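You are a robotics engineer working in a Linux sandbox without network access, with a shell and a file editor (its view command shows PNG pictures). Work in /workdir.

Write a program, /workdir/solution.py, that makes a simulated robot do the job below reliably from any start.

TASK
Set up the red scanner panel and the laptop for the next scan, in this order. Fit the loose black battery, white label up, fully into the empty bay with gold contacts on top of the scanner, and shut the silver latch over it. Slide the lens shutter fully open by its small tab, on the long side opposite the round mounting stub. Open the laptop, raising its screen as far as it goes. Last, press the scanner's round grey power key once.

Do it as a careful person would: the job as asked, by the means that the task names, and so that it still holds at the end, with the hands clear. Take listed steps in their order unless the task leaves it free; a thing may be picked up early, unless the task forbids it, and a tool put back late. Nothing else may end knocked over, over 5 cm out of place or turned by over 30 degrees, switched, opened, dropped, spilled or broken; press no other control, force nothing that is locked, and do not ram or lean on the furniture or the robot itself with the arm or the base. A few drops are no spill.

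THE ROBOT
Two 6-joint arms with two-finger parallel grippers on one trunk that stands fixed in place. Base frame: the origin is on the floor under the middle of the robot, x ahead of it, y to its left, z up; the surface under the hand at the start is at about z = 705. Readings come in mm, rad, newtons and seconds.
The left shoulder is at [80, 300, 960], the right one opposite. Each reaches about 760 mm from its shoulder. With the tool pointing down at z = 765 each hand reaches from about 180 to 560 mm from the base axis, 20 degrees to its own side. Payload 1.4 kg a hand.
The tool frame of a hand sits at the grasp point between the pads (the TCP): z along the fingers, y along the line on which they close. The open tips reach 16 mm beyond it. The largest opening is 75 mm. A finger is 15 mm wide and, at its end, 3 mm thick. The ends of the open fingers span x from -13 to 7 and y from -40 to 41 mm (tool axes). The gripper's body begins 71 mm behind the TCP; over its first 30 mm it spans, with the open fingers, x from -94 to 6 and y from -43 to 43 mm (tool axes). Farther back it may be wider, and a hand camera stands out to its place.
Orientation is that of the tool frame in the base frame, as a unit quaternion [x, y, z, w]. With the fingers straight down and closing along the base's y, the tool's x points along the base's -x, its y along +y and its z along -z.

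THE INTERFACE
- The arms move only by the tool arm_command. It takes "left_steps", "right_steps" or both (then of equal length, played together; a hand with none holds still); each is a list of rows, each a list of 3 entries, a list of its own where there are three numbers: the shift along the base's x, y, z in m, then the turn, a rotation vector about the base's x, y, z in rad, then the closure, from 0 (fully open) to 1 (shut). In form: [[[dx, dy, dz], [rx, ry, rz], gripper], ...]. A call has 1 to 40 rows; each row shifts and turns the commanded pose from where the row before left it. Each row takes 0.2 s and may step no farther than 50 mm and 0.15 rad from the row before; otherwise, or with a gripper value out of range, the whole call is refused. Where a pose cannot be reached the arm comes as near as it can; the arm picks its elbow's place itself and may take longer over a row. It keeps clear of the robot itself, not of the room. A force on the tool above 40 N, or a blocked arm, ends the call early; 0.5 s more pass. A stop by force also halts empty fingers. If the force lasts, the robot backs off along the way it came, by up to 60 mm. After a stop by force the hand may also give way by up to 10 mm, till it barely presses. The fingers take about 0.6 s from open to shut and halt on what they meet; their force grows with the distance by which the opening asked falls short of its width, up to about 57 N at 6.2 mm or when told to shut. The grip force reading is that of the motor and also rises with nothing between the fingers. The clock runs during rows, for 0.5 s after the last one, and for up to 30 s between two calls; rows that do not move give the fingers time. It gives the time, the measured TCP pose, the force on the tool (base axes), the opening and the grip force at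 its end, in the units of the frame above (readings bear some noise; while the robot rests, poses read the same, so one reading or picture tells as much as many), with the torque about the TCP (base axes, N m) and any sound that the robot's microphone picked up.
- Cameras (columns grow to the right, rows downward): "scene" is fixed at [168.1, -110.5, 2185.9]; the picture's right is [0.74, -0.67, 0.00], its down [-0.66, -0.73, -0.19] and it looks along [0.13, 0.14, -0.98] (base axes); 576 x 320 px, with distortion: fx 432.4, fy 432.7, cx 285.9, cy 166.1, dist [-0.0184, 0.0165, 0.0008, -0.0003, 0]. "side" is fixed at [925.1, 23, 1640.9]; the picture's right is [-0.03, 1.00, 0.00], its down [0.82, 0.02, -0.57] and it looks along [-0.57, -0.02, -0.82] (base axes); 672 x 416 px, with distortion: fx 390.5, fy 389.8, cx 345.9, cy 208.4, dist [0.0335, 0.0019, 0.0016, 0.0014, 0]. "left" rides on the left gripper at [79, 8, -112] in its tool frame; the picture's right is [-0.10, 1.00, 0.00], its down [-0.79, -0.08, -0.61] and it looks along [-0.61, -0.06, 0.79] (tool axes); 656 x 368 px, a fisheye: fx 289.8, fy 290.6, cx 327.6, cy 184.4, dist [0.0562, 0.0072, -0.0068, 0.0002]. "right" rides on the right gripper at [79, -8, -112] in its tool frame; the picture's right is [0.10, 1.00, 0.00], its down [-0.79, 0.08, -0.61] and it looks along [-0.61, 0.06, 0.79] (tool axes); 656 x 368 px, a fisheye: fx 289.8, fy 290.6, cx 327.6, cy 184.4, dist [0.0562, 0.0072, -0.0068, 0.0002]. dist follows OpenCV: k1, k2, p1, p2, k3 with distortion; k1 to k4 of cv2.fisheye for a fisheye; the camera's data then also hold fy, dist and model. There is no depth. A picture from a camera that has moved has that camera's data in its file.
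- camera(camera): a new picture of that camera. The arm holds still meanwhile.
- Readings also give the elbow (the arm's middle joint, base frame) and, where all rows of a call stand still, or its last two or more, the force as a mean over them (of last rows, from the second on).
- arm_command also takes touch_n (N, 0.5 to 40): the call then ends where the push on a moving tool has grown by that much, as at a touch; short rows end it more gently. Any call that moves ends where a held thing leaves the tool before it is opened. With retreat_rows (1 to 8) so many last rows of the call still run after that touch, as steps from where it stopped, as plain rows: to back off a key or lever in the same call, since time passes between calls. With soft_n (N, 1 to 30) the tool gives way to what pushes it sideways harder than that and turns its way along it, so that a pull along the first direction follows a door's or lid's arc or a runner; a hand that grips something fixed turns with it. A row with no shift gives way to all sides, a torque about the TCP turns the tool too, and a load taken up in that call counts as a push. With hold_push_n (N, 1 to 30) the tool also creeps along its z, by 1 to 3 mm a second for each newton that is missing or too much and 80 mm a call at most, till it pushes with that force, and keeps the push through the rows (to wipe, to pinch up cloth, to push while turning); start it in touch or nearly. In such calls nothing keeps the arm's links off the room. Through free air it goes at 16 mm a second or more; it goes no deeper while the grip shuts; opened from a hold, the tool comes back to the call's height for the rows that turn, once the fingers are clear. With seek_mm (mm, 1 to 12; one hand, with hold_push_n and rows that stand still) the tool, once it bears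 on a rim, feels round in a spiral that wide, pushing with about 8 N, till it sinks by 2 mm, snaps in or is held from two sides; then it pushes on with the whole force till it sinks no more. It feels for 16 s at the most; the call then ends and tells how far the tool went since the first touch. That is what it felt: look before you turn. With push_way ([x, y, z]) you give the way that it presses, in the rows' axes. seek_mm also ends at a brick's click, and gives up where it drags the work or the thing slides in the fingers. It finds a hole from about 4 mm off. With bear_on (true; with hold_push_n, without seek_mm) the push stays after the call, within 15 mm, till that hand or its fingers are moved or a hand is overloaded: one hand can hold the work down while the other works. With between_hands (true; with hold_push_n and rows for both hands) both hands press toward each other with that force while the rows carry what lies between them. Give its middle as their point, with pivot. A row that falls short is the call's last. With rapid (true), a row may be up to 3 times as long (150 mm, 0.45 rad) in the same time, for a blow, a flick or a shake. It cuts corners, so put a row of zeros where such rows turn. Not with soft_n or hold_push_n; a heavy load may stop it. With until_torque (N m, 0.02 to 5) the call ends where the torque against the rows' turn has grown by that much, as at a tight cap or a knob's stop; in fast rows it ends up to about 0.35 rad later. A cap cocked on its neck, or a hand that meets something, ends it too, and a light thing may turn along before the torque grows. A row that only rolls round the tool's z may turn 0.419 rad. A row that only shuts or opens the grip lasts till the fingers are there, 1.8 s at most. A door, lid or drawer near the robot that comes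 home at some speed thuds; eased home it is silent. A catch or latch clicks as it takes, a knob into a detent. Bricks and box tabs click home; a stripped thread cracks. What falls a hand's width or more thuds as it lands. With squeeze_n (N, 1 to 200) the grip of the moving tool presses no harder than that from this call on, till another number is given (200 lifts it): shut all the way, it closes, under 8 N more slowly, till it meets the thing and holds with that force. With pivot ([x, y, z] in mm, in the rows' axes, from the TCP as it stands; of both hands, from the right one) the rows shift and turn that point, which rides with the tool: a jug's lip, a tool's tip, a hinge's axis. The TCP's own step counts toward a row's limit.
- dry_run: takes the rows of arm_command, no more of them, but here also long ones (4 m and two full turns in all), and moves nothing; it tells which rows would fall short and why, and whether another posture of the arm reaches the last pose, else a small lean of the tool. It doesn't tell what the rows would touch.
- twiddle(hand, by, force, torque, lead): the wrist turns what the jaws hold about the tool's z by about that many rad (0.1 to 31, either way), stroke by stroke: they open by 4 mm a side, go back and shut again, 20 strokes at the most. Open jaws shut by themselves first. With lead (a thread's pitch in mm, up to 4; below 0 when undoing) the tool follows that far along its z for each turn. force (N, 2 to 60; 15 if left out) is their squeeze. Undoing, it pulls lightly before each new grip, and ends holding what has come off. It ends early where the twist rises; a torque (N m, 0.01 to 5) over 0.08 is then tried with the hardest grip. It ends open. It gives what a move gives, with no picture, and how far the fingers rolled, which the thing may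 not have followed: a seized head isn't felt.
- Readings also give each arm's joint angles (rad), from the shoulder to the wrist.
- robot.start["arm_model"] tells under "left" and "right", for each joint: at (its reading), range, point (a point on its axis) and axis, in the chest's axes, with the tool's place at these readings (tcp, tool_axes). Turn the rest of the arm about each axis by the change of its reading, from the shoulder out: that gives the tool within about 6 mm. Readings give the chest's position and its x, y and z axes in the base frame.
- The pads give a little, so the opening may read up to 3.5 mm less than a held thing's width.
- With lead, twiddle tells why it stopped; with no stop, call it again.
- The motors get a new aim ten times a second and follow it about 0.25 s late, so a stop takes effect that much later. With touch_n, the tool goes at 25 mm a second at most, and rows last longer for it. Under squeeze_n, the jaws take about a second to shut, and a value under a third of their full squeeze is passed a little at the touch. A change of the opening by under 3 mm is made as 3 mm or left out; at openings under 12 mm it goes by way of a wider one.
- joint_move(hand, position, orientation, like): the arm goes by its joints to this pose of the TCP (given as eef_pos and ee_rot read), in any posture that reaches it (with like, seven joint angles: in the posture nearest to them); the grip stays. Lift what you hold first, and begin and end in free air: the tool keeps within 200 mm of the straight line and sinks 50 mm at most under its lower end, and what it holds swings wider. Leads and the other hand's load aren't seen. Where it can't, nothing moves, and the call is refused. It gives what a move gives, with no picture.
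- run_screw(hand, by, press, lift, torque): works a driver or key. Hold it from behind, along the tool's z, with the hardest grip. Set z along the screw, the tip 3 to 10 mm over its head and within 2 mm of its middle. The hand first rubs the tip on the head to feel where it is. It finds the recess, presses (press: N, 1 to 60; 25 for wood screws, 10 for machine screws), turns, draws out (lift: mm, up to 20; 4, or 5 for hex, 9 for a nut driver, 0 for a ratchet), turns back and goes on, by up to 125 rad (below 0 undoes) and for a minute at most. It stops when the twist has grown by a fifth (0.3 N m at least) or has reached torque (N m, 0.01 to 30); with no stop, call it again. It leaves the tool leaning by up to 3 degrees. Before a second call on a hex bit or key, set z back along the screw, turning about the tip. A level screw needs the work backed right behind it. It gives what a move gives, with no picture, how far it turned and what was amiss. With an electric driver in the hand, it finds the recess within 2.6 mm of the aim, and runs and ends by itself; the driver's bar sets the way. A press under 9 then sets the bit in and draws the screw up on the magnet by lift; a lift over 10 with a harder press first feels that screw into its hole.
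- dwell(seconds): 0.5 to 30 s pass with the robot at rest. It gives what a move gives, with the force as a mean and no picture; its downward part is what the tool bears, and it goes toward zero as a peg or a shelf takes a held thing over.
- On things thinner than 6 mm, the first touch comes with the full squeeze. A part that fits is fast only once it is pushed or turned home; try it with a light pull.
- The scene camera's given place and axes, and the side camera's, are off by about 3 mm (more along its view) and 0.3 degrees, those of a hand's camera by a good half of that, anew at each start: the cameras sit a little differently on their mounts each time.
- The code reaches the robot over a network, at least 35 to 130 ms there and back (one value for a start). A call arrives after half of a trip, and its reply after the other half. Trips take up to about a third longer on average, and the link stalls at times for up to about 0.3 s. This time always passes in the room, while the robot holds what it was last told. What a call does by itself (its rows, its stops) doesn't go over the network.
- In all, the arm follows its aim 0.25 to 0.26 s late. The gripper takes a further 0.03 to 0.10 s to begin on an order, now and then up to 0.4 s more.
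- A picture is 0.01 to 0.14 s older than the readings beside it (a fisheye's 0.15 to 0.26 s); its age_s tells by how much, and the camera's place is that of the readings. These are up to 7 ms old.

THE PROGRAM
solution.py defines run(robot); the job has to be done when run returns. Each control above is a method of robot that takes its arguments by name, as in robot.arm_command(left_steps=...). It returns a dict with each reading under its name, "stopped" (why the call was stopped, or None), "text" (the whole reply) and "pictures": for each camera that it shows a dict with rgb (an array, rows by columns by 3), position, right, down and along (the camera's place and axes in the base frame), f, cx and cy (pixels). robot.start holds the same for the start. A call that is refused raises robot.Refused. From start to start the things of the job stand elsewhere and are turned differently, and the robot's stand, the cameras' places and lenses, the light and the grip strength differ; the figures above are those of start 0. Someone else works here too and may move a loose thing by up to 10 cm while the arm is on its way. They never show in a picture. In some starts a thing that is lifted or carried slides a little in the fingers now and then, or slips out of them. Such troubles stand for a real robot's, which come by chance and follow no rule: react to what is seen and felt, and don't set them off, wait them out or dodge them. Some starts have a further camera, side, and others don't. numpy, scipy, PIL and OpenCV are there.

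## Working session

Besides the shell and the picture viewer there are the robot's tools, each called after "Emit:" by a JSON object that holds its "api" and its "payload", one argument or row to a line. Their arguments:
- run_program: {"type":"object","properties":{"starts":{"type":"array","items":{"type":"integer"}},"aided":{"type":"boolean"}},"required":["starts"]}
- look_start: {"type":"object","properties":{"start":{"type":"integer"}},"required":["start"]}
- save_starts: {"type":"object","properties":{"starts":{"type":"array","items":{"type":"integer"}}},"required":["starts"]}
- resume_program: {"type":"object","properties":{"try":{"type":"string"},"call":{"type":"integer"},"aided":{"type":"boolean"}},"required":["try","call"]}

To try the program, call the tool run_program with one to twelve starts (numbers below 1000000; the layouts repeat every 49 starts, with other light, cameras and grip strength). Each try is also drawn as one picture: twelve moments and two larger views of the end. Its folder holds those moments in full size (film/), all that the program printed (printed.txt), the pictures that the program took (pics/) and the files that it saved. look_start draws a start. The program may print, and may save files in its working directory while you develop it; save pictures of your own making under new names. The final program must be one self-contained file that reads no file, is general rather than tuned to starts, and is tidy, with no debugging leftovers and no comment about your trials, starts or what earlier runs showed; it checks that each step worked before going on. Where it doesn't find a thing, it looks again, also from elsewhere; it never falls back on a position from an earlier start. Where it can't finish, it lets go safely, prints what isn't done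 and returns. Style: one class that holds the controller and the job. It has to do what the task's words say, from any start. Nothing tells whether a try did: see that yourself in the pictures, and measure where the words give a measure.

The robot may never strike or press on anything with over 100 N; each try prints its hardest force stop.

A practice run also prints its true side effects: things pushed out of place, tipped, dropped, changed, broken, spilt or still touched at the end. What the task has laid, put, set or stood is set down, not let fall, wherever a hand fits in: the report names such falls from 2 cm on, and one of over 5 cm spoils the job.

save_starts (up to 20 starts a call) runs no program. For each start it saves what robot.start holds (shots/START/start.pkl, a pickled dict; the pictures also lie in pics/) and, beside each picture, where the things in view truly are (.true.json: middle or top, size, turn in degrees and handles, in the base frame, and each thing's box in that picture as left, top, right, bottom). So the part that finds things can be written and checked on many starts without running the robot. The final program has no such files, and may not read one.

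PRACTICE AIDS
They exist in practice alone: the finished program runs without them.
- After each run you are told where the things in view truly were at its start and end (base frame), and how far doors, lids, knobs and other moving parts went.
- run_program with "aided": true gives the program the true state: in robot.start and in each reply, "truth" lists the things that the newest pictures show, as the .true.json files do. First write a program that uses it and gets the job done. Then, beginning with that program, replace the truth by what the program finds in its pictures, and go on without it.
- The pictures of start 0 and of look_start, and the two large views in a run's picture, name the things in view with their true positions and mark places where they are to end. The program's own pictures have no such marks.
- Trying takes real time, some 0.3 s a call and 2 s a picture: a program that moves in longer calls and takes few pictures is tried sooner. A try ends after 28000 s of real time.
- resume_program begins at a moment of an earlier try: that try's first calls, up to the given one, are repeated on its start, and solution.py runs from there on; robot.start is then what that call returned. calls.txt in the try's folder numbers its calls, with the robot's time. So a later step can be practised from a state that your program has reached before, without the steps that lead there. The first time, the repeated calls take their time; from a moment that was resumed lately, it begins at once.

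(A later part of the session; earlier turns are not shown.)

```bash
cd /workdir && cat src/10_geometry.py
```

```text
"""Sets up the scanner panel and the laptop: battery, latch, shutter, lid, power key.

Lengths are in mm, angles in rad, poses are 4 x 4 frames in the robot's base frame. One
Kalman filter holds the places of the things and the errors of the arms and cameras; each
picture corrects it by a fit of the things' edges. Moves are chosen from many candidates
by reach and clearance, and each step is checked in a picture before the next begins.
"""
import re
from contextlib import contextmanager

import cv2
import numpy as np
from scipy.interpolate import interp1d
from scipy.sparse.csgraph import dijkstra
from scipy.spatial.transform import Rotation

DEG = np.pi / 180
TABLE = 705.0
SIDE = {'left': 1, 'right': -1}
OTHER = {'left': 'right', 'right': 'left'}


# ------------------------------------------------------------------------------ frames

def shift(x=0.0, y=0.0, z=0.0):
    """Frames moved by x, y and z, which may be arrays."""
    frames = np.zeros(np.broadcast(x, y, z).shape + (4, 4)) + np.eye(4)
    frames[..., 0, 3], frames[..., 1, 3], frames[..., 2, 3] = x, y, z
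    return frames


def at(points):
    """Frames moved to the points."""
    return shift(*np.moveaxis(np.asarray(points, float), -1, 0))


def turn(axis, angle):
    """Frames turned about the axis 'x', 'y' or 'z'."""
    a, b = {'x': (1, 2), 'y': (2, 0), 'z': (0, 1)}[axis]
    frames = np.zeros(np.shape(angle) + (4, 4)) + np.eye(4)
    frames[..., a, a] = frames[..., b, b] = np.cos(angle)
    frames[..., b, a] = np.sin(angle)
    frames[..., a, b] = -np.sin(angle)
    return frames


def twist(six):
    """Frames from a shift and three angles."""
    six = np.asarray(six, float)
    return at(six[..., :3]) @ turn('z', six[..., 5]) @ turn('y', six[..., 4]) @ turn('x', six[..., 3])


def inverse(frames):
    return np.linalg.inv(frames)


def carry(frames, points):
    """Points of a frame, seen from outside it."""
    points = np.asarray(points, float)
    if points.ndim == 1:
        return frames[..., :3, :3] @ points + frames[..., :3, 3]
    return points @ np.swapaxes(frames[..., :3, :3], -1, -2) + frames[..., None, :3, 3]


def rotation_between(start, end):
    """The rotation vector, in base axes, that turns one frame into another."""
    return Rotation.from_matrix(end[:3, :3] @ start[:3, :3].T).as_rotvec()


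def heading(frame):
    return np.arctan2(frame[..., 1, 0], frame[..., 0, 0])


def wrap(angle):
    return (angle + np.pi) % (2 * np.pi) - np.pi


def norm(vectors):
    return np.linalg.norm(vectors, axis=-1)


def unit(vectors):
    return vectors / (norm(vectors)[..., None] + 1e-12)


def box_distance(points, low, high):
    beyond = np.maximum(np.maximum(low - points, points - high), 0)
    return np.sqrt(np.einsum('...i,...i', beyond, beyond))


def box_rim(low, high):
    """Points round the upper rim of a box."""
    share = np.linspace(0, 1, int(max(np.subtract(high, low)) / 25) + 3)
    x, y = np.concatenate([grid(share, (0, 1)), grid((0, 1), share)], 1)
    return low + np.column_stack([x, y, np.full(len(x), 0.95)]) * np.subtract(high, low)


def grid(*axes):
    """All combinations of the axes' values, one flat array for each axis."""
    return [a.ravel() for a in np.meshgrid(*axes, indexing='ij')]


# --------------------------------------------------------------------------------- arm

LOWER = np.array([-2.583, -1.536, 0.035, -1.536, 0.035, -2.059])
UPPER = np.array([3.019, 2.059, 3.054, 1.536, 3.107, 2.059])
UPPER_ARM, FOREARM, WRIST, ELBOW_BEND = 264.0, 252.2, 73.8, 0.2403
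PARK = np.array([-0.75, -0.55, 2.0, 0.92, np.pi / 2, 0.0])
SLACK = np.array([0.2, 0.7, 0.28, 0.3, 0.3, 0.27]) * DEG    # how far friction holds a joint behind its aim
STIFFNESS = np.array([80, 80, 80, 10, 10, 10]) * 1000.0       # N mm per rad
MOST_GIVE = 110.0    # how far the aim may run ahead of a tool that pushes
JOINT_LEVER = np.array([450, 450, 350, 200, 200, 100])
TOOL = shift(44.0, 0.0, 166.3)
DOWN = turn('y', np.pi)
TIP = shift(0.0, 0.0, 16.0)
OPEN = 75.0
CAMERA = shift(79, 0, -112) @ turn('y', -0.657) @ turn('z', np.pi / 2)
# A finger's outline: height along the tool, its back edge and its thickness.
FINGER = np.array([[16, -5, 3], [6, -13, 3.5], [-12, -28, 6.5], [-31, -47, 13.5],
                   [-46, -67, 21], [-55, -93, 23], [-72, -93, 24]])


def arm_frames(hand, q):
    """The frames of shoulder, elbow, wrist, hand and tool at the joint angles q."""
    s, q = SIDE[hand], np.moveaxis(np.asarray(q, float), -1, 0)
    shoulder = shift(60, 300 * s, 960) @ turn('z', -s * q[0]) @ shift(20) @ turn('y', q[1])
    elbow = shoulder @ shift(z=UPPER_ARM) @ turn('y', q[2] - ELBOW_BEND)
    wrist = elbow @ shift(z=FOREARM) @ turn('y', q[3] + ELBOW_BEND)
    palm = wrist @ shift(z=WRIST) @ turn('x', -s * (q[4] - np.pi / 2)) @ turn('z', -s * q[5])
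    return shoulder, elbow, wrist, palm, palm @ TOOL


def forward(hand, q):
    return arm_frames(hand, q)[-1]


def backward(hand, poses):
    """The joint angles for tool poses; NaN where the arm is too short."""
    s = SIDE[hand]
    palm = shift(-60, -300 * s, -960) @ poses @ inverse(TOOL)
    swing = np.arctan2(palm[..., 1, 3], palm[..., 0, 3])
    palm = turn('z', -swing) @ palm
    pitch = np.arctan2(palm[..., 0, 2], palm[..., 2, 2]) % (2 * np.pi)
    yaw = np.arcsin(np.clip(-palm[..., 1, 2], -1, 1))
    rest = turn('x', -yaw) @ turn('y', -pitch) @ palm
    roll = np.arctan2(rest[..., 1, 0], rest[..., 0, 0])
    out = palm[..., 0, 3] - 20 - WRIST * np.sin(pitch)
    up = palm[..., 2, 3] - WRIST * np.cos(pitch)
    cosine = (out ** 2 + up ** 2 - UPPER_ARM ** 2 - FOREARM ** 2) / (2 * UPPER_ARM * FOREARM)
    bend = np.arccos(np.where(np.abs(cosine) < 1.05, np.clip(cosine, -1, 1), np.nan))
    lift = np.arctan2(out, up) - np.arctan2(FOREARM * np.sin(bend), UPPER_ARM + FOREARM * np.cos(bend))
    return np.stack([-s * swing, lift, bend + ELBOW_BEND, pitch - lift - bend - ELBOW_BEND,
                     np.pi / 2 - s * yaw, -s * roll], -1)


def tip_slopes(hand, q):
    """How far the fingertips move for each joint's turn, in mm per rad."""
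    tips = carry(forward(hand, q[..., None, :] + 1e-4 * np.eye(7, 6)), TIP[:3, 3])
    return (tips[..., :6, :] - tips[..., 6:, :]) / 1e-4


def softness(hand, q, ways):
    """How far the fingertips give under a force in the ways, in mm per N."""
    return (tip_slopes(hand, q) @ ways[..., None])[..., 0] ** 2 @ (1 / STIFFNESS)


def spaced(hand, corners, pace):
    """Joint angles along the corners, so far apart that the tool steps by pace mm at most."""
    corners = np.vstack([corners[0], np.clip(corners[1:], LOWER + 0.01, UPPER - 0.01)])
    corners[:, 2] = np.maximum(corners[:, 2], ELBOW_BEND + 0.06)
    fine = np.vstack([np.linspace(a, b, 12, endpoint=False) for a, b in zip(corners, corners[1:])] + [corners[-1]])
    poses = forward(hand, fine)
    angles = Rotation.from_matrix(poses[1:, :3, :3] @ poses[:-1, :3, :3].transpose(0, 2, 1)).magnitude()
    effort = np.maximum(norm(np.diff(poses[:, :3, 3], axis=0)) / pace, angles / min(0.12, pace / 150))
    effort = np.concatenate([[0], np.cumsum(effort + 1e-9)])
    return interp1d(effort, fine, axis=0)(np.linspace(0, effort[-1], int(np.ceil(effort[-1])) + 1))


def finger_balls(width):
    """Balls (x, y, z, radius) in the tool frame that fill both fingers, those of the tips first."""
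    balls = []
    for z in (14.5, 9, 2, -6, -14, -24, -36, -50, -62):
        back, thick = (np.interp(-z, -FINGER[:, 0], FINGER[:, k]) for k in (1, 2))
        r = thick / 2
        for x in np.linspace(6.5 - r, back + r, 3 if z > 0 else 5):
            balls += [[x, side * (width / 2 + r), z, r] for side in (1, -1)]
    return np.array(balls)


TIP_BALLS = finger_balls(0)[:18]
# The gripper's body, its motor and, last, the camera on its stalk.
HAND_BALLS = np.array([[x, y, -86, 15] for x in (-79, -56, -32, -9) for y in (-28, 0, 28)]
                      + [[-44, 0, -122, 36], [-44, 0, -166, 38], [20, 0, -132, 12], [50, 0, -128, 12],
                         [86, 0, -120, 22]], float)


# Balls (x, y, z, radius) in the upper arm, the cranked forearm and the wrist, whose motor stands out.
LINK_BALLS = [np.array(balls, float) for balls in (
    [[0, 0, 90, 38], [0, 0, 150, 38], [0, 0, 210, 42], [0, 0, 264, 50]],
    [[-60, 0, 20, 38], [-44, 0, 80, 36], [-30, 0, 135, 36], [-15, 0, 195, 36], [0, 0, 252, 40]],
    [[0, 0, 37, 34], [-52, 0, 68, 37], [-78, 0, 68, 38]])]
LINK_RADII = np.vstack(LINK_BALLS)[:, 3]


def link_centres(frames):
    return np.concatenate([carry(frame, balls[:, :3]) for frame, balls in zip(frames, LINK_BALLS)], -2)


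def leaning(leans, spin_step=15):
    """Tool orientations that lean from straight down by the given degrees."""
    rows = [(lean, way, spin) for lean in leans for way in range(0, 360, 20 if lean else 360)
            for spin in range(0, 360, spin_step)]
    lean, way, spin = np.array(rows).T * DEG
    return turn('z', way) @ turn('y', -lean) @ turn('z', spin) @ DOWN


def angle_between(a, b):
    return np.arccos(np.clip((unit(a) * unit(b)).sum(-1), -1, 1))


def tip_lead(turns, ways):
    """How far the shut fingers reach beyond the middle of their tips, by orientation and way."""
    return (carry(turns, TIP_BALLS[:, :3] - TIP[:3, 3]) @ np.transpose(ways) + TIP_BALLS[:, 3:]).max(-2)


def touching(points, ways, turns):
    """Poses of the shut hand, by orientation and point, whose tips bear on each point in its way."""
    return at(points - tip_lead(turns, ways)[..., None] * ways) @ turns[:, None] @ inverse(TIP)


def pinching(frame, pitches, depth):
    """Tool poses that close along the frame's y from above, with the tips depth below its origin."""
    flip, pitch = grid((0, np.pi), np.array(pitches) * DEG)
    height = 16 * np.cos(pitch) + np.where(pitch > 0, 6.5, -5) * np.sin(pitch) - depth
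    return frame @ shift(z=height) @ turn('z', flip) @ turn('y', -pitch) @ DOWN


# ------------------------------------------------------------------------------ things

# Each part is a box (part, frame that it rides on, low corner, high corner).
PARTS = [
    ('table', 'room', (-2000, -2000, 0), (2000, 2000, TABLE)),
    ('trunk', 'room', (-78, -430, 800), (163, 430, 862)),
    ('trunk', 'room', (-70, -30, 862), (-10, 30, 1400)),
    ('trunk', 'room', (20, 260, 862), (110, 340, 990)),
    ('trunk', 'room', (20, -340, 862), (110, -260, 990)),
    ('scanner', 'scanner', (-22, -160, 0), (123, 160, 71)),
    ('strip', 'scanner', (-68, -157, 0), (-22, 157, 69)),
    ('rim', 'scanner', (-68, 58, 60), (-22, 150, 75.5)),
    ('stub', 'scanner', (-121, -28, 7), (-68, 28, 63)),
    ('rail', 'scanner', (123, -155, 54), (126.5, 155, 60)),
    ('post', 'scanner', (-49, 48, 69), (-40, 57, 106)),
    ('bar', 'latch', (-6, -5.5, 99.5), (54, 5.5, 103.5)),
    ('fin', 'latch', (24, -3, 103), (54, 3, 117)),
    ('tab', 'shutter', (123, 7, 22), (140, 15, 52)),
    ('battery', 'battery', (-19, -42, 0), (19, 42, 30)),
    ('base', 'laptop', (-204, -284, 0), (204, 6, 35)),
    ('plug', 'laptop', (-275, -220, 0), (-204, -185, 35)),
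    ('lid', 'lid', (-204, -270, -3.5), (204, -7, 8.5)),
]
BAY = shift(-45.1, 104.8, 69.0)
LATCH_PIVOT = shift(-44.6, 52.6)
POWER_KEY = np.array([-39.6, -122.0, 71.0])
DISPLAY = np.column_stack(grid(np.linspace(-54, -32, 6), np.linspace(-42, 32, 12), [71]))
LABEL = np.column_stack(grid(np.linspace(-11.5, 11.5, 24), np.linspace(-32, 32, 65), [30]))
FEET = np.column_stack(grid((-45, 100), (-140, 140), [0]))
LATCH_SHUT = 90 * DEG
SHUTTER_TRAVEL = 34.0
HINGE = shift(z=40.0)
RED_TOP = 71.0
LID_STOP = 130 * DEG
LOOKOUTS = np.array([[x, y, TABLE + 30] for x in (300, 540) for y in (0, 280, -280)])
RIDERS = {'scanner': ('scanner', 'latch', 'shutter'), 'laptop': ('laptop', 'lid'), 'battery': ('battery',)}
MIDDLE = {'scanner': shift(0, 0), 'laptop': shift(-30, -138)}
# The middle of a thing's friction on the table, how widely that friction is spread, and its force.
FOOTING = {'scanner': (shift(25, 0), 122, 15), 'laptop': (shift(0, -130), 180, 21)}


def battery_grasps():
    """Tool poses in the battery's frame, with the fingertips clear of the bay's rim, and how awkward each is."""
    poses = np.concatenate([pinching(shift(0, along, 30) @ turn('z', np.pi / 2), range(-30, 41, 10), 18)
                            for along in (-20, -10, 0, 10, 20)])
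    pitch = np.arcsin(-poses[:, 2, 0])
    return poses, 8 * np.abs(pitch + 10 * DEG) + 25 * np.maximum(pitch - 25 * DEG, 0) + 0.25 * np.abs(poses[:, 1, 3])


GRASPS, GRASP_COST = battery_grasps()
ROLLS = {'back': [np.pi], 'flank': [np.pi / 2, -np.pi / 2]}    # what brings the label up, by the face that is up
TABLE_STOPS = (0, 0.15, 0.3, 0.45)    # shares of the way to the laptop at which a tipped battery may be set down
GAPE = 52.0    # the opening round the battery


def is_up(battery):
    """Whether a pose of the battery is on top of the scanner rather than on the table."""
    return battery[..., 2, 3] > TABLE + 55


def hover_height(battery):
    """How far above its grasp the fingers are clear of the battery and of a scanner beside it."""
    return 50 if is_up(battery) else 75


def rolled(places, angle):
    """The battery's poses after a turn about its long axis."""
    return places @ shift(z=15) @ turn('y', angle) @ shift(z=-15)


def dipped(side, inward, height, tilted):
    """The battery's pose over the bay, by the lower corner on one side that goes in first."""
    corner = np.array([19 * side, -31, 0])
    tilt = turn('x', 4 * DEG * tilted) @ turn('y', 7 * DEG * side * tilted)
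    return BAY @ at(corner + [-side * inward, inward, height]) @ tilt @ at(-corner)


def lid_moment(angle):
    """What it takes to raise the lid against its friction and its weight, in N mm."""
    return np.maximum(1400 + 1250 * np.cos(angle), 900)


def lid_ways(angles):
    """The ways to push the lid: square to it, but flatter while it is low, as the arms are soft upward."""
    return turn('x', -np.maximum(angles, 0.7 * angles + 27 * DEG))[:, :3, 2]


def slid(name, point, direction, steps):
    """A thing's poses, seen from the first, as the point is slid 10 mm at a time, and the force that this takes."""
    centre, radius, friction = FOOTING[name]
    way = turn('z', direction)[:3, 0]
    lever = np.cross(point - centre[:3, 3], way)[2] / radius
    advance = 10 / (1 + lever ** 2)
    half = turn('z', advance * lever / radius / 2)
    step = centre @ half @ at(advance * way) @ half @ inverse(centre)
    return np.array([np.linalg.matrix_power(step, k) for k in range(steps + 1)]), friction / np.hypot(1, lever)


def overhang(start, ends):
    """How much farther out to the side, where the table may end, the scanner's two outer feet come.

    It stands on three feet, so the outermost one counts less.
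    """
    first, last = (np.sort(np.abs(carry(frames, FEET)[..., 1]), -1)[..., 2:] for frames in (start, ends))
    return np.maximum(last - np.maximum(first, first[1] - 45), 0) @ [1, 0.5]


def displacement(name, start, ends):
    """How far a thing is out of place, as a share of 50 mm or of 30 degrees."""
    change = inverse(start @ MIDDLE[name]) @ ends @ MIDDLE[name]
    return ((norm(change[..., :2, 3]) / 50) ** 4 + (heading(change) / (30 * DEG)) ** 4) ** 0.25
```

```bash
cd /workdir && cat src/40_motion.py src/50_find.py
```

```text
    # ----------------------------------------------------------------------- planning

    def clearance(self, hand, q, width, touch=(), moved=None):
        """The least gap between the arm at the joint angles q and all else; its tips may meet the parts in touch."""
        frames = {**self.frames(), **(moved or {})}
        arm, fingers, tips = arm_frames(hand, q), finger_balls(width), len(TIP_BALLS)
        if self.holder == hand and 'battery' not in (moved or {}):
            load = carry(inverse(frames[hand]) @ frames.pop('battery'),
                         np.column_stack(grid((-12, 12), np.linspace(-35, 35, 6), (7, 23))))
            fingers, tips = np.vstack([np.column_stack([load, np.full(len(load), 7)]), fingers]), tips + len(load)
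        balls, links = np.vstack([fingers + [0, 0, 0, 1], HAND_BALLS + [0, 0, 0, 5]]), link_centres(arm)
        centres = np.concatenate([carry(arm[-1], balls[:, :3]), links[..., 2:, :]], -2)
        radii = np.concatenate([balls[:, 3], LINK_RADII[2:] + 8])
        gap = (norm(centres[..., len(balls) - 1, None, :] - links[..., :9, :]) - LINK_RADII[:9]).min(-1) - 12
        for part, name, low, high in PARTS:
            if name in frames:
                first = tips if part in touch else 0
                distance = box_distance(carry(inverse(frames[name]), centres[..., first:, :]), low, high)
                spare = 8 * (name in RIDERS['laptop'] and not {'lid', 'base'} & set(touch))
                gap = np.minimum(gap, (distance - radii[first:]).min(-1) - spare)
        other = arm_frames(OTHER[hand], PARK if moved is not None else self.joints(OTHER[hand]))
        for centre, radius in [*zip(link_centres(other), LINK_RADII)][1::2] + [(carry(other[-1], [-10, 0, -75]), 105)]:
            gap = np.minimum(gap, norm(centres[..., len(fingers):, :] - centre).min(-1) - 45 - radius)
        return np.minimum(gap, self.trunk_gap(hand, q))

    def trunk_gap(self, hand, q):
        """The gap between the gripper and the trunk as the robot sees it, which refuses to close that gap."""
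        centres = carry(forward(hand, q - self.state[SLOT[hand]]), HAND_BALLS[:, :3])
        return (box_distance(centres, *PARTS[1][2:]) - HAND_BALLS[:, 3]).min(-1) - 4

    def room_around(self, name, places):
        """The least gap between a thing, at each of the places, and all other things."""
        frames, riders = self.frames(), self.riders(name)
        rims = [carry(inverse(frames[name]) @ frames[frame], box_rim(low, high))
                for _, frame, low, high in PARTS if frame in riders]
        points = carry(places, np.vstack(rims))
        return np.min([box_distance(carry(inverse(frames[frame]), points), low, high).min(-1)
                       for part, frame, low, high in PARTS
                       if frame in frames and frame not in riders and part != 'table'], 0)

    def joint_room(self, hand, q):
        """How far the joints are from their ends and the elbow from full stretch."""
        read = q - self.state[SLOT[hand]]
        room = np.minimum(np.minimum(read, q) - LOWER, UPPER - np.maximum(read, q))
        room[..., 2] = np.minimum(room[..., 2], 0.6 * (read[..., 2] - ELBOW_BEND - 0.2))
        return np.nan_to_num(room.min(-1), nan=-1)

    def rate(self, hand, paths, width, touch=(), moved=None, margin=0.0, loads=None):
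        """A score for each path of tool poses, the other arm parked; -inf if it fails.

        It counts the joints' room, the clearance and how far the arm gives under the loads on its way.
        """
        q = backward(hand, paths)
        room, score = self.joint_room(hand, q).min(-1), np.full(len(paths), -np.inf)
        rows, give = np.flatnonzero(room > 0.05), np.zeros(len(paths))
        if loads is not None:
            loads = np.broadcast_to(loads, q.shape[:2] + (3,))[rows]
            give[rows] = (softness(hand, q[rows], unit(loads)) * norm(loads)).max(-1)
            rows = rows[give[rows] < MOST_GIVE - 30]
        for part in np.array_split(rows, len(rows) // 300 + 1) if len(rows) else ():
            gap = self.clearance(hand, q[part], width, touch, moved or {}).min(-1) - margin
            score[part] = np.where(gap > 0, 30 * np.minimum(room[part], 0.3) + np.minimum(gap, 12), -np.inf)
        return score - give / 6 - np.maximum(give - 60, 0) / 3

    def best_path(self, paths, cost, width, hands=SIDE, **limits):
        """The hand and the index of the best of the paths, or (None, None)."""
        scores = {hand: self.rate(hand, paths, width, **limits) - cost for hand in hands}
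        hand = max(scores, key=lambda h: scores[h].max() + 2 * self.is_out(h))
        return (hand, int(scores[hand].argmax())) if np.isfinite(scores[hand].max()) else (None, None)

    def is_out(self, hand):
        return np.abs(self.read_joints(hand) - PARK).max() > 0.2

    def waypoints(self, hand, ends):
        """Joint angles by way of which the arm may go from one end to the other, the ends first."""
        poses, blend = forward(hand, ends), self.random.uniform(0, 1, (260, 1))
        nodes = [[PARK]] + [backward(hand, shift(z=up) @ poses @ shift(z=-back))
                            for up, back in zip(*grid((0, 35, 80, 150), (0, 50, 120))) if up or back]
        between = ends[0] * blend + ends[1] * (1 - blend)
        nodes.append(between[:60] + self.random.normal(-0.1, 0.4, (60, 6)))
        if self.holder == hand:
            places = forward(hand, between[60:]) @ self.held()
            places = shift(*places[:, :2, 3].T, TABLE + 120) @ turn('z', heading(places))
            places = places @ twist(self.random.normal(0, [35, 35, 30, 0.08, 0.08, 0.2], (200, 6)))
            nodes.append(backward(hand, self.holding_at(places)))
        nodes = np.vstack(nodes)
        nodes = nodes[self.joint_room(hand, nodes) > 0.03]
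        return np.vstack([ends, nodes[self.clearance(hand, nodes, self.width(hand)) > 10]])

    def route(self, hand, goal, room):
        """Joint angles that lead to the goal with so much room round the arm; the battery is kept low and level."""
        ends, width = np.array([self.joints(hand), goal]), self.width(hand)
        poses, gaps, nodes = forward(hand, ends), self.clearance(hand, ends, width), self.waypoints(hand, ends)
        length = norm((nodes[:, None] - nodes) * JOINT_LEVER) + 10
        if self.holder == hand:
            places = forward(hand, (nodes[:, None] + nodes) / 2) @ self.held()
            risk = (angle_between(places[..., :3, 2], UP) / 0.15) ** 2 + np.maximum(places[..., 2, 3] - TABLE - 120, 0) / 50
            length *= 1 + (risk.diagonal()[:, None] + 4 * risk + risk.diagonal()) / 6
        proven = set()
        while True:
            before = dijkstra(length, indices=1, return_predecessors=True)[1]
            if before[0] < 0:
                return None
            chain = [0]
            while chain[-1] != 1:
                chain.append(before[chain[-1]])
            for a, b in set(zip(chain, chain[1:])) - proven:
                q = np.linspace(nodes[a], nodes[b], int(length[a, b] / 12) + 3)
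                away = norm(forward(hand, q)[:, None, :3, 3] - poses[:, :3, 3])
                wanted = np.minimum(gaps - 2.5 + 0.2 * np.maximum(away - 25, 0), room).min(1)
                if (self.clearance(hand, q, width) < wanted).any():
                    length[a, b] = length[b, a] = 0
                    break
                proven.add((a, b))
            else:
                return nodes[chain[1:]]

    # ------------------------------------------------------------------------- moving

    def play(self, hand, path, pace=40.0, still=1, **options):
        """Commands the arm through the joint angles, pace mm a row; False if it was stopped or fell short."""
        q = spaced(hand, np.vstack([self.aim[hand], path]), pace)
        q = np.vstack([q] + [q[-1]] * still)
        poses = forward(hand, q)
        rows = [[((b - a)[:3, 3] / 1000).tolist(), rotation_between(a, b).tolist(), self.closure[hand]]
                for a, b in zip(poses, poses[1:])]
        for first in range(0, len(rows), 40):
            self.take_readings(self.robot.arm_command(**{hand + '_steps': rows[first:first + 40]}, **options))
            short = re.search(r'out of reach.*?row (\d+).*?short by ([\d.]+) mm', self.readings['text'])
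            aims = q[first + 1:first + 41]
            if short:
                row = first + int(short[1])
                left = min(float(short[2]) / (norm((poses[row] - poses[row - 1])[:3, 3]) + 1e-6), 1)
                aims = [*q[first + 1:row], q[row] + left * (q[row - 1] - q[row])]
            for aim in aims:
                self.trail[hand] = np.clip(self.trail[hand] + aim - self.aim[hand], -SLACK, SLACK)
                self.aim[hand] = aim
            if self.readings['stopped']:
                self.aim[hand], self.trail[hand] = self.read_joints(hand), np.zeros(6)
            if self.holder == hand and self.width(hand) < 20:
                self.place('battery', self.frame('battery'), [30] * 3 + [0.5] * 3)
                raise RuntimeError('the battery slipped out of the fingers')
            if short or self.readings['stopped']:
                return False
        return True

    def grip(self, hand, width, **options):
        """Opens or shuts the fingers to the width."""
        self.closure[hand] = float(np.clip(1 - width / OPEN, 0, 1))
        self.play(hand, [self.aim[hand]], still=3, **options)

    def wanted_joints(self, hand, poses):
        """The joint readings at which the tool is truly at the poses."""
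        q = backward(hand, poses) - self.arm_error(hand)
        if np.isnan(q).any():
            raise RuntimeError('a pose is out of reach')
        return q

    def aims(self, hand, poses, start=None, ahead=0.0):
        """The aims that take the tool along straight lines through the poses.

        The aim moves on by as much as the tool has to from where it is (or from start), and by the joint
        angles ahead, so sag and pressure are kept; a joint that turns back is first led through its slack.
        """
        corners, path = [self.tool(hand) if start is None else start, *poses], []
        for a, b in zip(corners, corners[1:]):
            for share in np.linspace(0, 1, int(norm((b - a)[:3, 3]) / 15) + 2)[1:]:
                path.append(a + (b - a) * share)
                path[-1][:3, :3] = Rotation.from_rotvec(share * rotation_between(a, b)).as_matrix() @ a[:3, :3]
        aims, trail = [self.aim[hand]], self.trail[hand]
        for step in np.diff(self.wanted_joints(hand, np.array([corners[0], *path])), axis=0) + ahead / len(path):
            slack = np.clip(trail + 3 * step, -SLACK, SLACK) - trail
            aims, trail = aims + [aims[-1] + slack, aims[-1] + slack + step], trail + slack
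        return aims[1:]

    def move(self, hand, *poses, pace=20.0, **options):
        return self.play(hand, self.aims(hand, poses), pace, **options)

    def give(self, hand, force):
        """By how much the joints give under a force at the fingertips."""
        return tip_slopes(hand, self.joints(hand)) @ force / STIFFNESS

    def push(self, hand, poses, ways, limit, load=0.0, beyond=0, level=False):
        """Takes the tool along the poses, and beyond, against a load in the given ways of limit newtons at most.

        The aim runs ahead by what the joints give under the load. That is raised till the thing moves, and
        the steps grow while it does. With level, the tips are also held to the height of their path.
        """
        lengths = np.concatenate([[0], np.cumsum(norm(np.diff((poses @ TIP)[:, :3, 3], axis=0)))])
        course = interp1d(lengths, np.hstack([backward(hand, poses), ways]), axis=0, fill_value='extrapolate')
        fine = course(np.arange(lengths[-1] + beyond))
        poses, ways, last = forward(hand, fine[:, :6]), fine[:, 6:], len(fine) - 1
        self.move(hand, poses[0], pace=8)
        start, ahead, reached, step, weight, stops, stuck = self.tool(hand), np.zeros(6), 0, 3, 0.0, 0, True
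        soft = softness(hand, self.joints(hand), ways[0])
        for _ in range(60):
            goal, give = min(reached + step, last), self.give(hand, load * ways[reached] - weight * UP)
            pace = max(8, 2.5 * soft) if stuck else 8 if load < 11 else 3
            moved = self.play(hand, self.aims(hand, [poses[goal]], start, give - ahead), pace)
            start, ahead, before = poses[goal], give, reached
            errors = ((self.tool(hand) - poses) @ TIP)[:, :3, 3]
            reached, blocked = norm(errors).argmin(), 'blocked' in str(self.readings['stopped'])
            soft, soft_up = softness(hand, self.joints(hand), np.array([ways[reached], UP]))
            most, stuck, stops = min(limit, MOST_GIVE / soft), reached - before < 2, stops + (not moved)
            self.note('push %d/%d of %d %.1f N soft %.1f w %.1f' % (reached, goal, last, load, soft, weight), False, hand, poses[reached])
            if reached >= last - 1 or (moved or blocked) and stuck and load > most - 0.5 or stops > 4:
                return
            if moved:
                load = np.clip(load + min((goal - reached) / soft + 1.5 * stuck, 5, 25 / soft), 0, most)
                step = np.clip(min(2 * (reached - before), last - 10 - reached), 3, 14)
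                weight = np.clip(weight + 0.6 * level * errors[reached, 2] / soft_up, -5, 5)
            else:
                self.relax(hand)
                start, ahead, step, stuck = self.tool(hand), np.zeros(6), 3, True
                load = min(load + 2, most) if blocked else 0.8 * load

    def relax(self, hand):
        """Takes the pressure off: the aim goes to where the arm is."""
        self.play(hand, [self.read_joints(hand)], 15, still=0)
        self.trail[hand] = np.zeros(6)

    def miss(self, hand, pose):
        """How far the tool's tip and its turn, taken at 60 mm, are from the pose."""
        tool = self.tool(hand)
        return max(norm(((tool - pose) @ TIP)[:3, 3]), 60 * norm(rotation_between(tool, pose)))

    def settle(self, hand, pose, within=1.0, tries=4, pace=15.0):
        """Moves the tool through free air to the pose, and again while it misses that."""
        for _ in range(tries):
            missed = self.miss(hand, pose)
            if missed > within:
                self.move(hand, pose, pace=pace)
                strained = np.abs(self.aim[hand] - self.read_joints(hand)).max() > 2 * DEG
                if strained and missed > 12 and self.miss(hand, pose) > max(12, 0.5 * missed):
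                    raise RuntimeError(f'the {hand} hand has met something')

    def travel(self, hand, goal, width=None):
        """Takes the hand through free air to a pose or to joint angles; the other hand makes room first."""
        if np.ndim(goal) == 2:
            self.park(OTHER[hand])
            goal = backward(hand, goal)
        if width is not None and width < self.width(hand) - 3:
            self.grip(hand, width)
        loaded = self.holder == hand
        for room in (26 if loaded else 18, 18, 18, 12):
            if self.trunk_gap(hand, self.joints(hand)) < 0:
                self.move(hand, shift(x=10) @ self.tool(hand))
            route = self.route(hand, goal, room)
            if route is not None and self.play(hand, route - self.arm_error(hand), 28 if loaded else 40):
                if not loaded:
                    self.aim[hand] = self.read_joints(hand) + self.trail[hand]
                if width is not None and width > self.width(hand) + 3:
                    self.grip(hand, width)
                return
        raise RuntimeError(f'the {hand} arm finds no free way')

    def park(self, hand):
        if self.is_out(hand):
            self.travel(hand, PARK + self.arm_error(hand))

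    # ------------------------------------------------------------------ finding things

    def detect(self, view, look, centre=(650, 150), radius=560, floor=TABLE, least=16, strict=0.0):
        """Searches a picture for a thing, or a face of the battery, on the floor height within radius of centre."""
        name, flat = EDGES[look]['frame'][0], [3, 3 if look == 'label' else 5, 0.5, 0.005, 0.005, 0.1]
        marks, step, yaws, spread, count, enough = {
            'scanner': (SCANNER_MARKS, 10, range(0, 360, 6), [8, 8, 1, 0, 0, 0.06], 4, 2.15),
            'laptop': (laptop_marks(self.value('lid')), 12, range(0, 360, 6), [15, 15, 1, 0, 0, 0.08], 1, 2.1),
            'label': (LABEL_MARKS, 3.5, range(0, 180, 10), flat, 4, 2.45),
            'back': (block_marks(19, 30), 3.5, range(0, 180, 10), flat, 3, 2.4),
            'flank': (block_marks(15, 38), 3.5, range(0, 180, 10), flat, 3, 2.4)}[look]
        yaws = np.array(yaws) * DEG
        if name != 'battery' and name in self.anchor:
            yaws = yaws[np.abs(wrap(yaws - heading(self.frame(name)))) < 60 * DEG]
        before, results = (self.state.copy(), self.spread.copy(), dict(self.anchor), self.holder), []
        for score, pose in self.search(view, look, marks, centre, radius, step, yaws, floor, count):
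            self.place(name, pose, spread)
            self.forget_camera_link(view, name)
            share, found, state, new_spread = self.match(view, look)
            if found >= least and score + 2 * share > enough + strict:
                results.append((score + 2 * share, (state, new_spread, dict(self.anchor), self.holder)))
            self.state, self.spread = before[0].copy(), before[1].copy()
        self.state, self.spread, self.anchor, self.holder = max(results, key=lambda r: r[0])[1] if results else before
        return bool(results)

    def forget_camera_link(self, view, name):
        """A thing that a camera has just found shares that camera's error: move the two together."""
        slot = SLOT[name]
        values, axes = np.linalg.eigh(self.spread)
        root = axes * np.sqrt(np.maximum(values, 0))
        camera, thing = self.camera_frame(view), self.frame(name)
        moved = inverse(thing) @ self.camera_frame(view, self.state + 1e-3 * root.T) @ inverse(camera) @ thing / 1e-3
        ray = carry(inverse(thing), camera[:3, 3])
        root[slot][:2] += (moved[:, :2, 3] - moved[:, 2:3, 3] * ray[:2] / ray[2]).T
        root[slot][5] += moved[:, 1, 0]
        self.spread = root @ root.T

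    def inspect(self, points, towards=UP, distances=(230, 270), hands=SIDE, shun=None):
        """A picture of the points by a hand camera, taken from about the direction towards."""
        points = np.atleast_2d(points)
        middle, turns = points.mean(0), leaning((0, 20, 40, 60, 80), 30)
        poses = np.concatenate([at(middle) @ turns @ at(-carry(CAMERA, distance * unit(np.array([0, -0.3, 1]))))
                                for distance in distances])
        eyes = carry(poses, CAMERA[:3, 3])
        right, down, _ = np.moveaxis(unit(carry(inverse(poses @ CAMERA), points)), -1, 0)
        shown = ((np.abs(right) < 0.8) & (np.abs(down) < 0.52) & (down < np.maximum(np.abs(right) - 0.25, 0))
                 & self.in_sight(eyes[:, None], points, self.frames()))
        cost = 25 * angle_between(eyes - middle, towards) + norm(eyes - middle) / 30 - 40 * shown.mean(1)
        if shun is not None:
            cost += 20 * np.exp(-norm(eyes - shun) / 60)
        best = (-np.inf, None, None)
        for hand in hands:
            way = np.nan_to_num(norm((backward(hand, poses) - self.joints(hand)) * JOINT_LEVER))
            score = self.rate(hand, poses[:, None], self.width(hand), margin=25) - cost - way / 80
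            score += 6 * self.is_out(hand)
            if score.max() > best[0]:
                best = score.max(), hand, poses[score.argmax()]
        if best[1] is None:
            raise RuntimeError('no hand can get a view')
        self.travel(*best[1:])
        return self.look(best[1])

    def survey(self):
        """Takes the hands up and out of the way, and finds the scanner and the laptop."""
        for hand in filter(self.is_out, SIDE):
            self.look(hand)
            self.move(hand, shift(z=max(995 - self.tool(hand)[2, 3], 5)) @ self.tool(hand), pace=40, still=0)
            self.play(hand, [PARK])
        for name in [name for name in ('scanner', 'laptop') if not self.see_fixed(name)]:
            if not any(self.detect(self.inspect(point, distances=(400, 450)), name, point[:2], 400) for point in LOOKOUTS):
                raise RuntimeError(f'the {name} is not to be seen')
        return True

    def see_fixed(self, name):
        """Corrects the place of the scanner or the laptop by the fixed cameras, or else searches their pictures."""
        views = [self.look(camera) for camera in self.fixed_cameras]
        if name in self.anchor and sum(self.correct(view, name, share=0.72, least=18) for view in views):
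            return True
        around = (self.frame(name)[:2, 3], 200) if name in self.anchor else ()
        return any(self.detect(view, name, *around) for view in views)

    def calibrate(self, hand):
        """Learns an arm's errors from a picture of the scanner before that arm first goes near anything."""
        if hand not in self.calibrated:
            corners = np.column_stack(grid((-45, 110), (-130, 0, 130), [75]))
            next(self.scanner_views(corners, distances=(255, 295), hands=[hand], least=35))
            self.calibrated.add(hand)

    def confirmed(self, plan):
        """Makes a plan, and makes it anew if the errors of its arm have yet to be learnt."""
        while found := plan():
            if found[0] in self.calibrated:
                return found
            self.calibrate(found[0])
        raise RuntimeError('the scanner is out of reach')

    def scanner_views(self, points, towards=UP, distances=(190, 230), hands=SIDE, least=20):
        """Pictures of points of the scanner, each from a new place, that have corrected the scanner's place."""
        eye = None
        for _ in range(4):
            scanner = self.frame('scanner')
            view = self.inspect(carry(scanner, points), scanner[:3, :3] @ towards, distances, hands, eye)
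            eye = self.camera_frame(view)[:3, 3]
            if (self.correct(view, 'scanner', share=0.68, least=least)
                    or self.detect(view, 'scanner', scanner[:2, 3], 160, least=45)):
                yield view
            else:
                self.see_fixed('scanner')
        raise RuntimeError('the scanner is not where it was seen')

    def check_scanner(self, hand):
        """Corrects the scanner's place by a hand that is about to touch it; ends the move if it is not there."""
        view = self.look(hand)
        if (not self.correct(view, 'scanner', share=0.62, least=18)
                and len(self.visible_edges(view, EDGES['scanner'], self.state)[0]) > 35):
            self.calibrated.discard(hand)
            raise RuntimeError('the scanner is not where it was seen')
        return view
```

```bash
cd /workdir && cat src/70_controls.py src/75_laptop.py
```

```text
    # --------------------------------------------------------- latch, shutter and key

    def plan_slide(self, points, ways, touch, moved, aside=0):
        """The hand and its poses, in the scanner's frame, that come down beside a part and push it along the points.

        Each point gives the tips' lowest height. The first pose hovers, the second stands short of the first point.
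        """
        scanner = self.frame('scanner')
        turns = turn('z', -heading(scanner)) @ leaning((0, 8, 16, 30, 45, 60))
        poses = shift(z=tip_lead(turns, [-UP])) @ touching(points, ways, turns)
        start = at(aside * EAST - 12 * ways[0]) @ poses[:, :1]
        paths = np.concatenate([shift(z=45) @ start, start, poses], 1)
        moved = {name: scanner @ frames[[0, 0, *range(len(points))]] for name, frames in moved.items()}
        cost = 12 * angle_between(turns[:, :3, 2], -UP) + 0.25 * tip_lead(turns, ways).max(1)
        hand, index = self.best_path(scanner @ paths, cost, 0, touch=touch, moved=moved)
        return hand and (hand, paths[index], ways)

    def slide(self, hand, path, ways):
        """Comes down beside a part of the scanner, pushes it along the path, and draws back."""
        self.travel(hand, self.frame('scanner') @ path[0], 0)
        for height in (22, 0):
            self.check_scanner(hand)
            self.settle(hand, self.frame('scanner') @ shift(z=height) @ path[1], 2, 3)
        scanner = self.frame('scanner')
        self.heard = ''
        self.push(hand, scanner @ path[2:], ways @ scanner[:3, :3].T, 6, beyond=7, level=True)
        self.relax(hand)
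        self.doubt('scanner', NUDGED)
        back = at(scanner[:3, :3] @ [8, 0, 4]) @ self.tool(hand)
        self.move(hand, back, shift(z=45) @ back, pace=12)

    def plan_latch(self):
        bars = LATCH_PIVOT @ turn('z', np.linspace(min(self.value('latch'), 80 * DEG), LATCH_SHUT + 2 * DEG, 6))
        return self.plan_slide(carry(bars, [42, -3, 106]), bars[:, :3, 1], ('bar', 'fin'), {'latch': bars})

    def shut_latch(self):
        """Swings the latch over the battery; it is shut if it was heard to take or is seen there."""
        for _ in range(3):
            self.bring_within_reach('scanner', self.plan_latch)
            self.slide(*self.confirmed(self.plan_latch))
            taken = 'click' in self.heard
            self.assume('latch', LATCH_SHUT, 0.05)
            sweep = carry(LATCH_PIVOT, [[0, 0, 103], [50, 0, 103], [0, 50, 103]])
            angle = self.measure(next(self.scanner_views(sweep)), 'latch', np.arange(0, 93, 2) * DEG)
            self.note('latch %.0f' % (angle / DEG), None)
            if angle > LATCH_SHUT - (20 if taken else 3) * DEG:
                self.assume('latch', LATCH_SHUT, 0.02)
                return True
        return False

    def plan_shutter(self):
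        tabs = shift(y=np.linspace(min(self.value('shutter'), 28), SHUTTER_TRAVEL + 2, 3))
        plans = (self.plan_slide(carry(tabs, [x, 7, z]), tabs[:, :3, 1], ('tab',), {'shutter': tabs}, aside)
                 for x, z, aside in ((135, 36, 3.5), (136, 43, 2.5), (138, 45, 0)))
        return next(filter(None, plans), None)

    def see_shutter(self):
        view = next(self.scanner_views([[141, 10, 53], [141, 46, 53]], EAST + UP))
        self.measure(view, 'shutter', np.arange(0, 37, 0.5))
        self.note('shutter %.1f' % self.value('shutter'), None)

    def open_shutter(self):
        """Pushes the tab against its stop and sees that it is there."""
        for least in SHUTTER_TRAVEL - np.array([0.6, 1.1, 2.1]):
            self.bring_within_reach('scanner', *[self.plan_key] * (not self.key_touched),
                                    lambda: self.value('shutter') > least or self.plan_shutter())
            if self.value('shutter') <= least:
                self.slide(*self.confirmed(self.plan_shutter))
                self.assume('shutter', SHUTTER_TRAVEL - 3, 3)
                self.see_shutter()
            if self.value('shutter') > least:
                return True
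        return False

    def plan_key(self, leans=(0, 8, 16)):
        """The hand and its pose, in the scanner's frame, with the shut tips on the power key.

        The hand stands about upright: when it leans, its soft wrist lets the key bounce.
        """
        scanner = self.frame('scanner')
        turns = turn('z', -heading(scanner)) @ leaning(leans)
        poses = touching(POWER_KEY, -UP[None], turns)
        paths = scanner @ shift(z=np.array([45, 0])) @ poses
        hand, index = self.best_path(paths, 30 * angle_between(turns[:, :3, 2], -UP), 0,
                                     touch=('strip', 'scanner'), margin=2)
        return hand and (hand, poses[index, 0])

    def plan_far_key(self):
        return self.plan_key() or self.plan_key((22, 28)) or self.plan_key((40, 50))

    def display_lit(self):
        """Whether the scanner's display, which is black while it is off, shines blue; a second view confirms a no."""
        for _, view in zip(range(2), self.scanner_views(DISPLAY[::7])):
            pixels = project(view, carry(inverse(self.camera_frame(view)) @ self.frame('scanner'), DISPLAY))
            blue = -sample(view['planes'][GOLD], pixels)[sample(view['free'], pixels) > 0.9]
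            self.note('display %d %s' % (len(blue), np.round(np.percentile(np.r_[blue, 0], (25, 50, 75)), 2)), None)
            if (blue > 0.045).sum() > 0.6 * max(len(blue), 30):
                return True
        return False

    def press_power_key(self):
        """Presses the key; a further try is made only while the display is seen to stay dark."""
        for _ in range(3):
            if self.key_touched and self.display_lit():
                return True
            self.bring_within_reach('scanner', self.plan_key, self.plan_far_key)
            self.press(*self.confirmed(self.plan_far_key))
        return self.display_lit()

    def press(self, hand, pose):
        """Presses the key to its bottom in one go and lets go of it smartly, so that it switches only once.

        The softer the arm is, the faster its aim has to move for the force to rise briskly.
        """
        self.travel(hand, self.frame('scanner') @ shift(z=45) @ pose, 0)
        self.heard, self.key_touched = '', True
        for height in (22, 10):
            self.check_scanner(hand)
            self.settle(hand, self.frame('scanner') @ shift(z=height) @ pose, 1.5, 3)
        down = self.frame('scanner') @ shift(z=-2) @ pose
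        self.note('key %.0f' % (angle_between(pose[:3, 2], -UP) / DEG), False, hand, down)
        aims, pressure = self.aims(hand, [down]), self.give(hand, -8 * UP)
        pace = np.clip(4.2 * softness(hand, self.joints(hand), UP) - 4.5, 6, 17)
        for stroke in (aims + [aims[-1] + pressure], [aims[-1] + 1.5 * pressure]):
            if 'click' in self.heard or not self.play(hand, stroke, pace):
                break
        self.note('key', False, hand, down)
        aim = forward(hand, self.aim[hand])
        inward = unit((arm_frames(hand, self.aim[hand])[0] - aim)[:3, 3] * [1, 1, 0])
        self.play(hand, [backward(hand, at(115 * UP + 20 * inward) @ aim)], 140, still=3, rapid=True)
        self.note('key', False, hand, down)
        self.doubt('scanner', NUDGED)

    # ------------------------------------------------------------------------- laptop

    def see_laptop(self):
        """Measures the laptop from where a hand camera sees the whole screen; tries other views if it does not."""
        eye, known = None, (self.state.copy(), self.spread.copy(), dict(self.anchor))
        for angle in (self.value('lid'), self.value('lid'), 25 * DEG, 75 * DEG):
            self.assume('lid', angle, 3 * DEG)
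            lid = self.frame('lid')
            way = -lid[:3, 2] - self.frame('laptop')[:3, 1]
            way[2] = max(way[2], 0)
            view = self.inspect(carry(lid, EDGES['screen']['point'][::4] - 2 * UP), way, (380, 460, 540), shun=eye)
            eye = self.camera_frame(view)[:3, 3]
            if self.see_fixed('laptop') and self.scan(view, 'lid', np.arange(12, 136, 6) * DEG, 3 * DEG, 'screen'):
                return
            self.state, self.spread, self.anchor = known[0].copy(), known[1].copy(), dict(known[2])
        raise RuntimeError('the laptop is not to be seen')

    def lid_strokes(self, angles):
        """Ways to push the lid through the angles: poses in the laptop's frame, and scores by hand, way and angle."""
        laptop, lids = self.frame('laptop'), HINGE @ turn('x', -angles)
        turns = turn('z', -heading(laptop)) @ leaning((50, 65, 75, 85, 95), 30)
        turns = turns[turns[:, 1, 2] > 0.35]
        spots = np.column_stack(grid(np.linspace(-186, 186, 7), (-242, -210, -170, -135, -110, -88), [-3.5]))
        poses = np.concatenate([touching(carry(lids, spot), lids[:, :3, 2], turns) for spot in spots])
        slant = angle_between(poses[..., :3, 2], lids[:, :3, 2])
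        force = lid_moment(angles) / np.repeat(-spots[:, 1], len(turns))[:, None]
        scores = np.full((len(SIDE),) + force.shape, -np.inf)
        for side, hand in enumerate(SIDE):
            rows = np.arange(len(poses))
            for k, way in enumerate(lid_ways(angles) @ laptop[:3, :3].T):
                rows = rows[(slant[rows, k] < 78 * DEG) & (force[rows, k] < 12)]
                paths = laptop @ at(np.outer((0, -25) if k == 0 else [0], lids[k, :3, 2])) @ poses[rows, k, None]
                scores[side, rows, k] = self.rate(hand, paths, 0, ('lid',), {'lid': laptop @ lids[k]}, 2,
                                                  force[rows, k, None, None] * way) - 6 * slant[rows, k] - force[rows, k]
                rows = rows[np.isfinite(scores[side, rows, k])]
        return poses, np.minimum.accumulate(scores, -1)

    def lid_within_reach(self):
        """Whether both the next and the last stretch of the lid's way can be pushed."""
        now, end = self.value('lid'), LID_STOP + 3 * DEG
        return all(np.isfinite(self.lid_strokes(np.linspace(*stretch, 2))[1][..., -1].max())
                   for stretch in ((end, max(now, 115 * DEG)), (now, min(now + 15 * DEG, end))))

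    def reach_lid(self):
        """Brings the lid within reach by sliding the laptop, or the scanner if that has been slid into the way."""
        if 'scanner' in self.home and not self.lid_within_reach():
            with self.supposing('scanner', self.home['scanner']):
                in_the_way = self.lid_within_reach()
            if in_the_way:
                self.bring_within_reach('scanner', self.plan_key, self.lid_within_reach)
        self.bring_within_reach('laptop', self.lid_within_reach)

    def raise_lid(self):
        """Pushes the lid from inside as far as one stroke can; True if that stroke was aimed beyond the stop."""
        now, end = self.value('lid'), LID_STOP + 3 * DEG
        angles = np.linspace(now, end, int(abs(end - now) / (5 * DEG)) + 2)
        poses, scores = self.lid_strokes(angles)
        scores += 40 * angles + 10 * (angles == end) + [[[3 * self.is_out(hand)]] for hand in SIDE]
        scores[..., 0] = -np.inf
        if not np.isfinite(scores.max()):
            raise RuntimeError('the lid is out of reach')
        side, index, last = np.unravel_index(scores.argmax(), scores.shape)
        hand, path, angles = list(SIDE)[side], poses[index, :last + 1], angles[:last + 1]
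        self.note('stroke %s %s %s' % (hand, np.round(angles[[0, -1]] / DEG), self.rel(HINGE @ turn('x', -angles[0]), path[0] @ TIP)), None)
        hover = at(-25 * turn('x', -now)[:3, 2]) @ path[0]
        self.calibrate(hand)
        self.travel(hand, self.frame('laptop') @ hover, 0)
        laptop, first = self.frame('laptop'), (inverse(HINGE) @ path[0] @ TIP)[1:3, 3]
        self.settle(hand, laptop @ hover, 4, 2)
        load = lid_moment(now) / norm(first)
        self.push(hand, laptop @ path, lid_ways(angles) @ laptop[:3, :3].T, load + 5, 1.2 * load)
        tip = self.tool(hand) @ TIP
        self.relax(hand)
        self.doubt('laptop', [6, 6, 0, 0, 0, 0.03])
        self.see_fixed('laptop')
        tip = (inverse(self.frame('laptop') @ HINGE) @ tip)[1:3, 3]
        self.assume('lid', now + np.arctan2(*tip) - np.arctan2(*first), 3 * DEG)
        self.note('lid by tip %.1f' % (self.value('lid') / DEG), None)
        self.move(hand, at(-30 * self.frame('lid')[:3, 2]) @ self.tool(hand))
        return angles[-1] == end

    def open_laptop(self):
        """Raises the lid, stroke by stroke, till it is seen at its stop, or near it after strokes aimed beyond it."""
        pushed_home = 0
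        for _ in range(9):
            self.see_laptop()
            self.note('lid %.1f laptop %s' % (self.value('lid') / DEG, self.rel(np.eye(4), self.frame('laptop') @ shift(-30.3, -137.65))), None)
            if self.value('lid') > LID_STOP - min(1 + 2 * pushed_home, 7) * DEG:
                self.put_back('laptop')
                return True
            self.reach_lid()
            pushed_home = pushed_home + 1 if self.raise_lid() else 0
        return False
```

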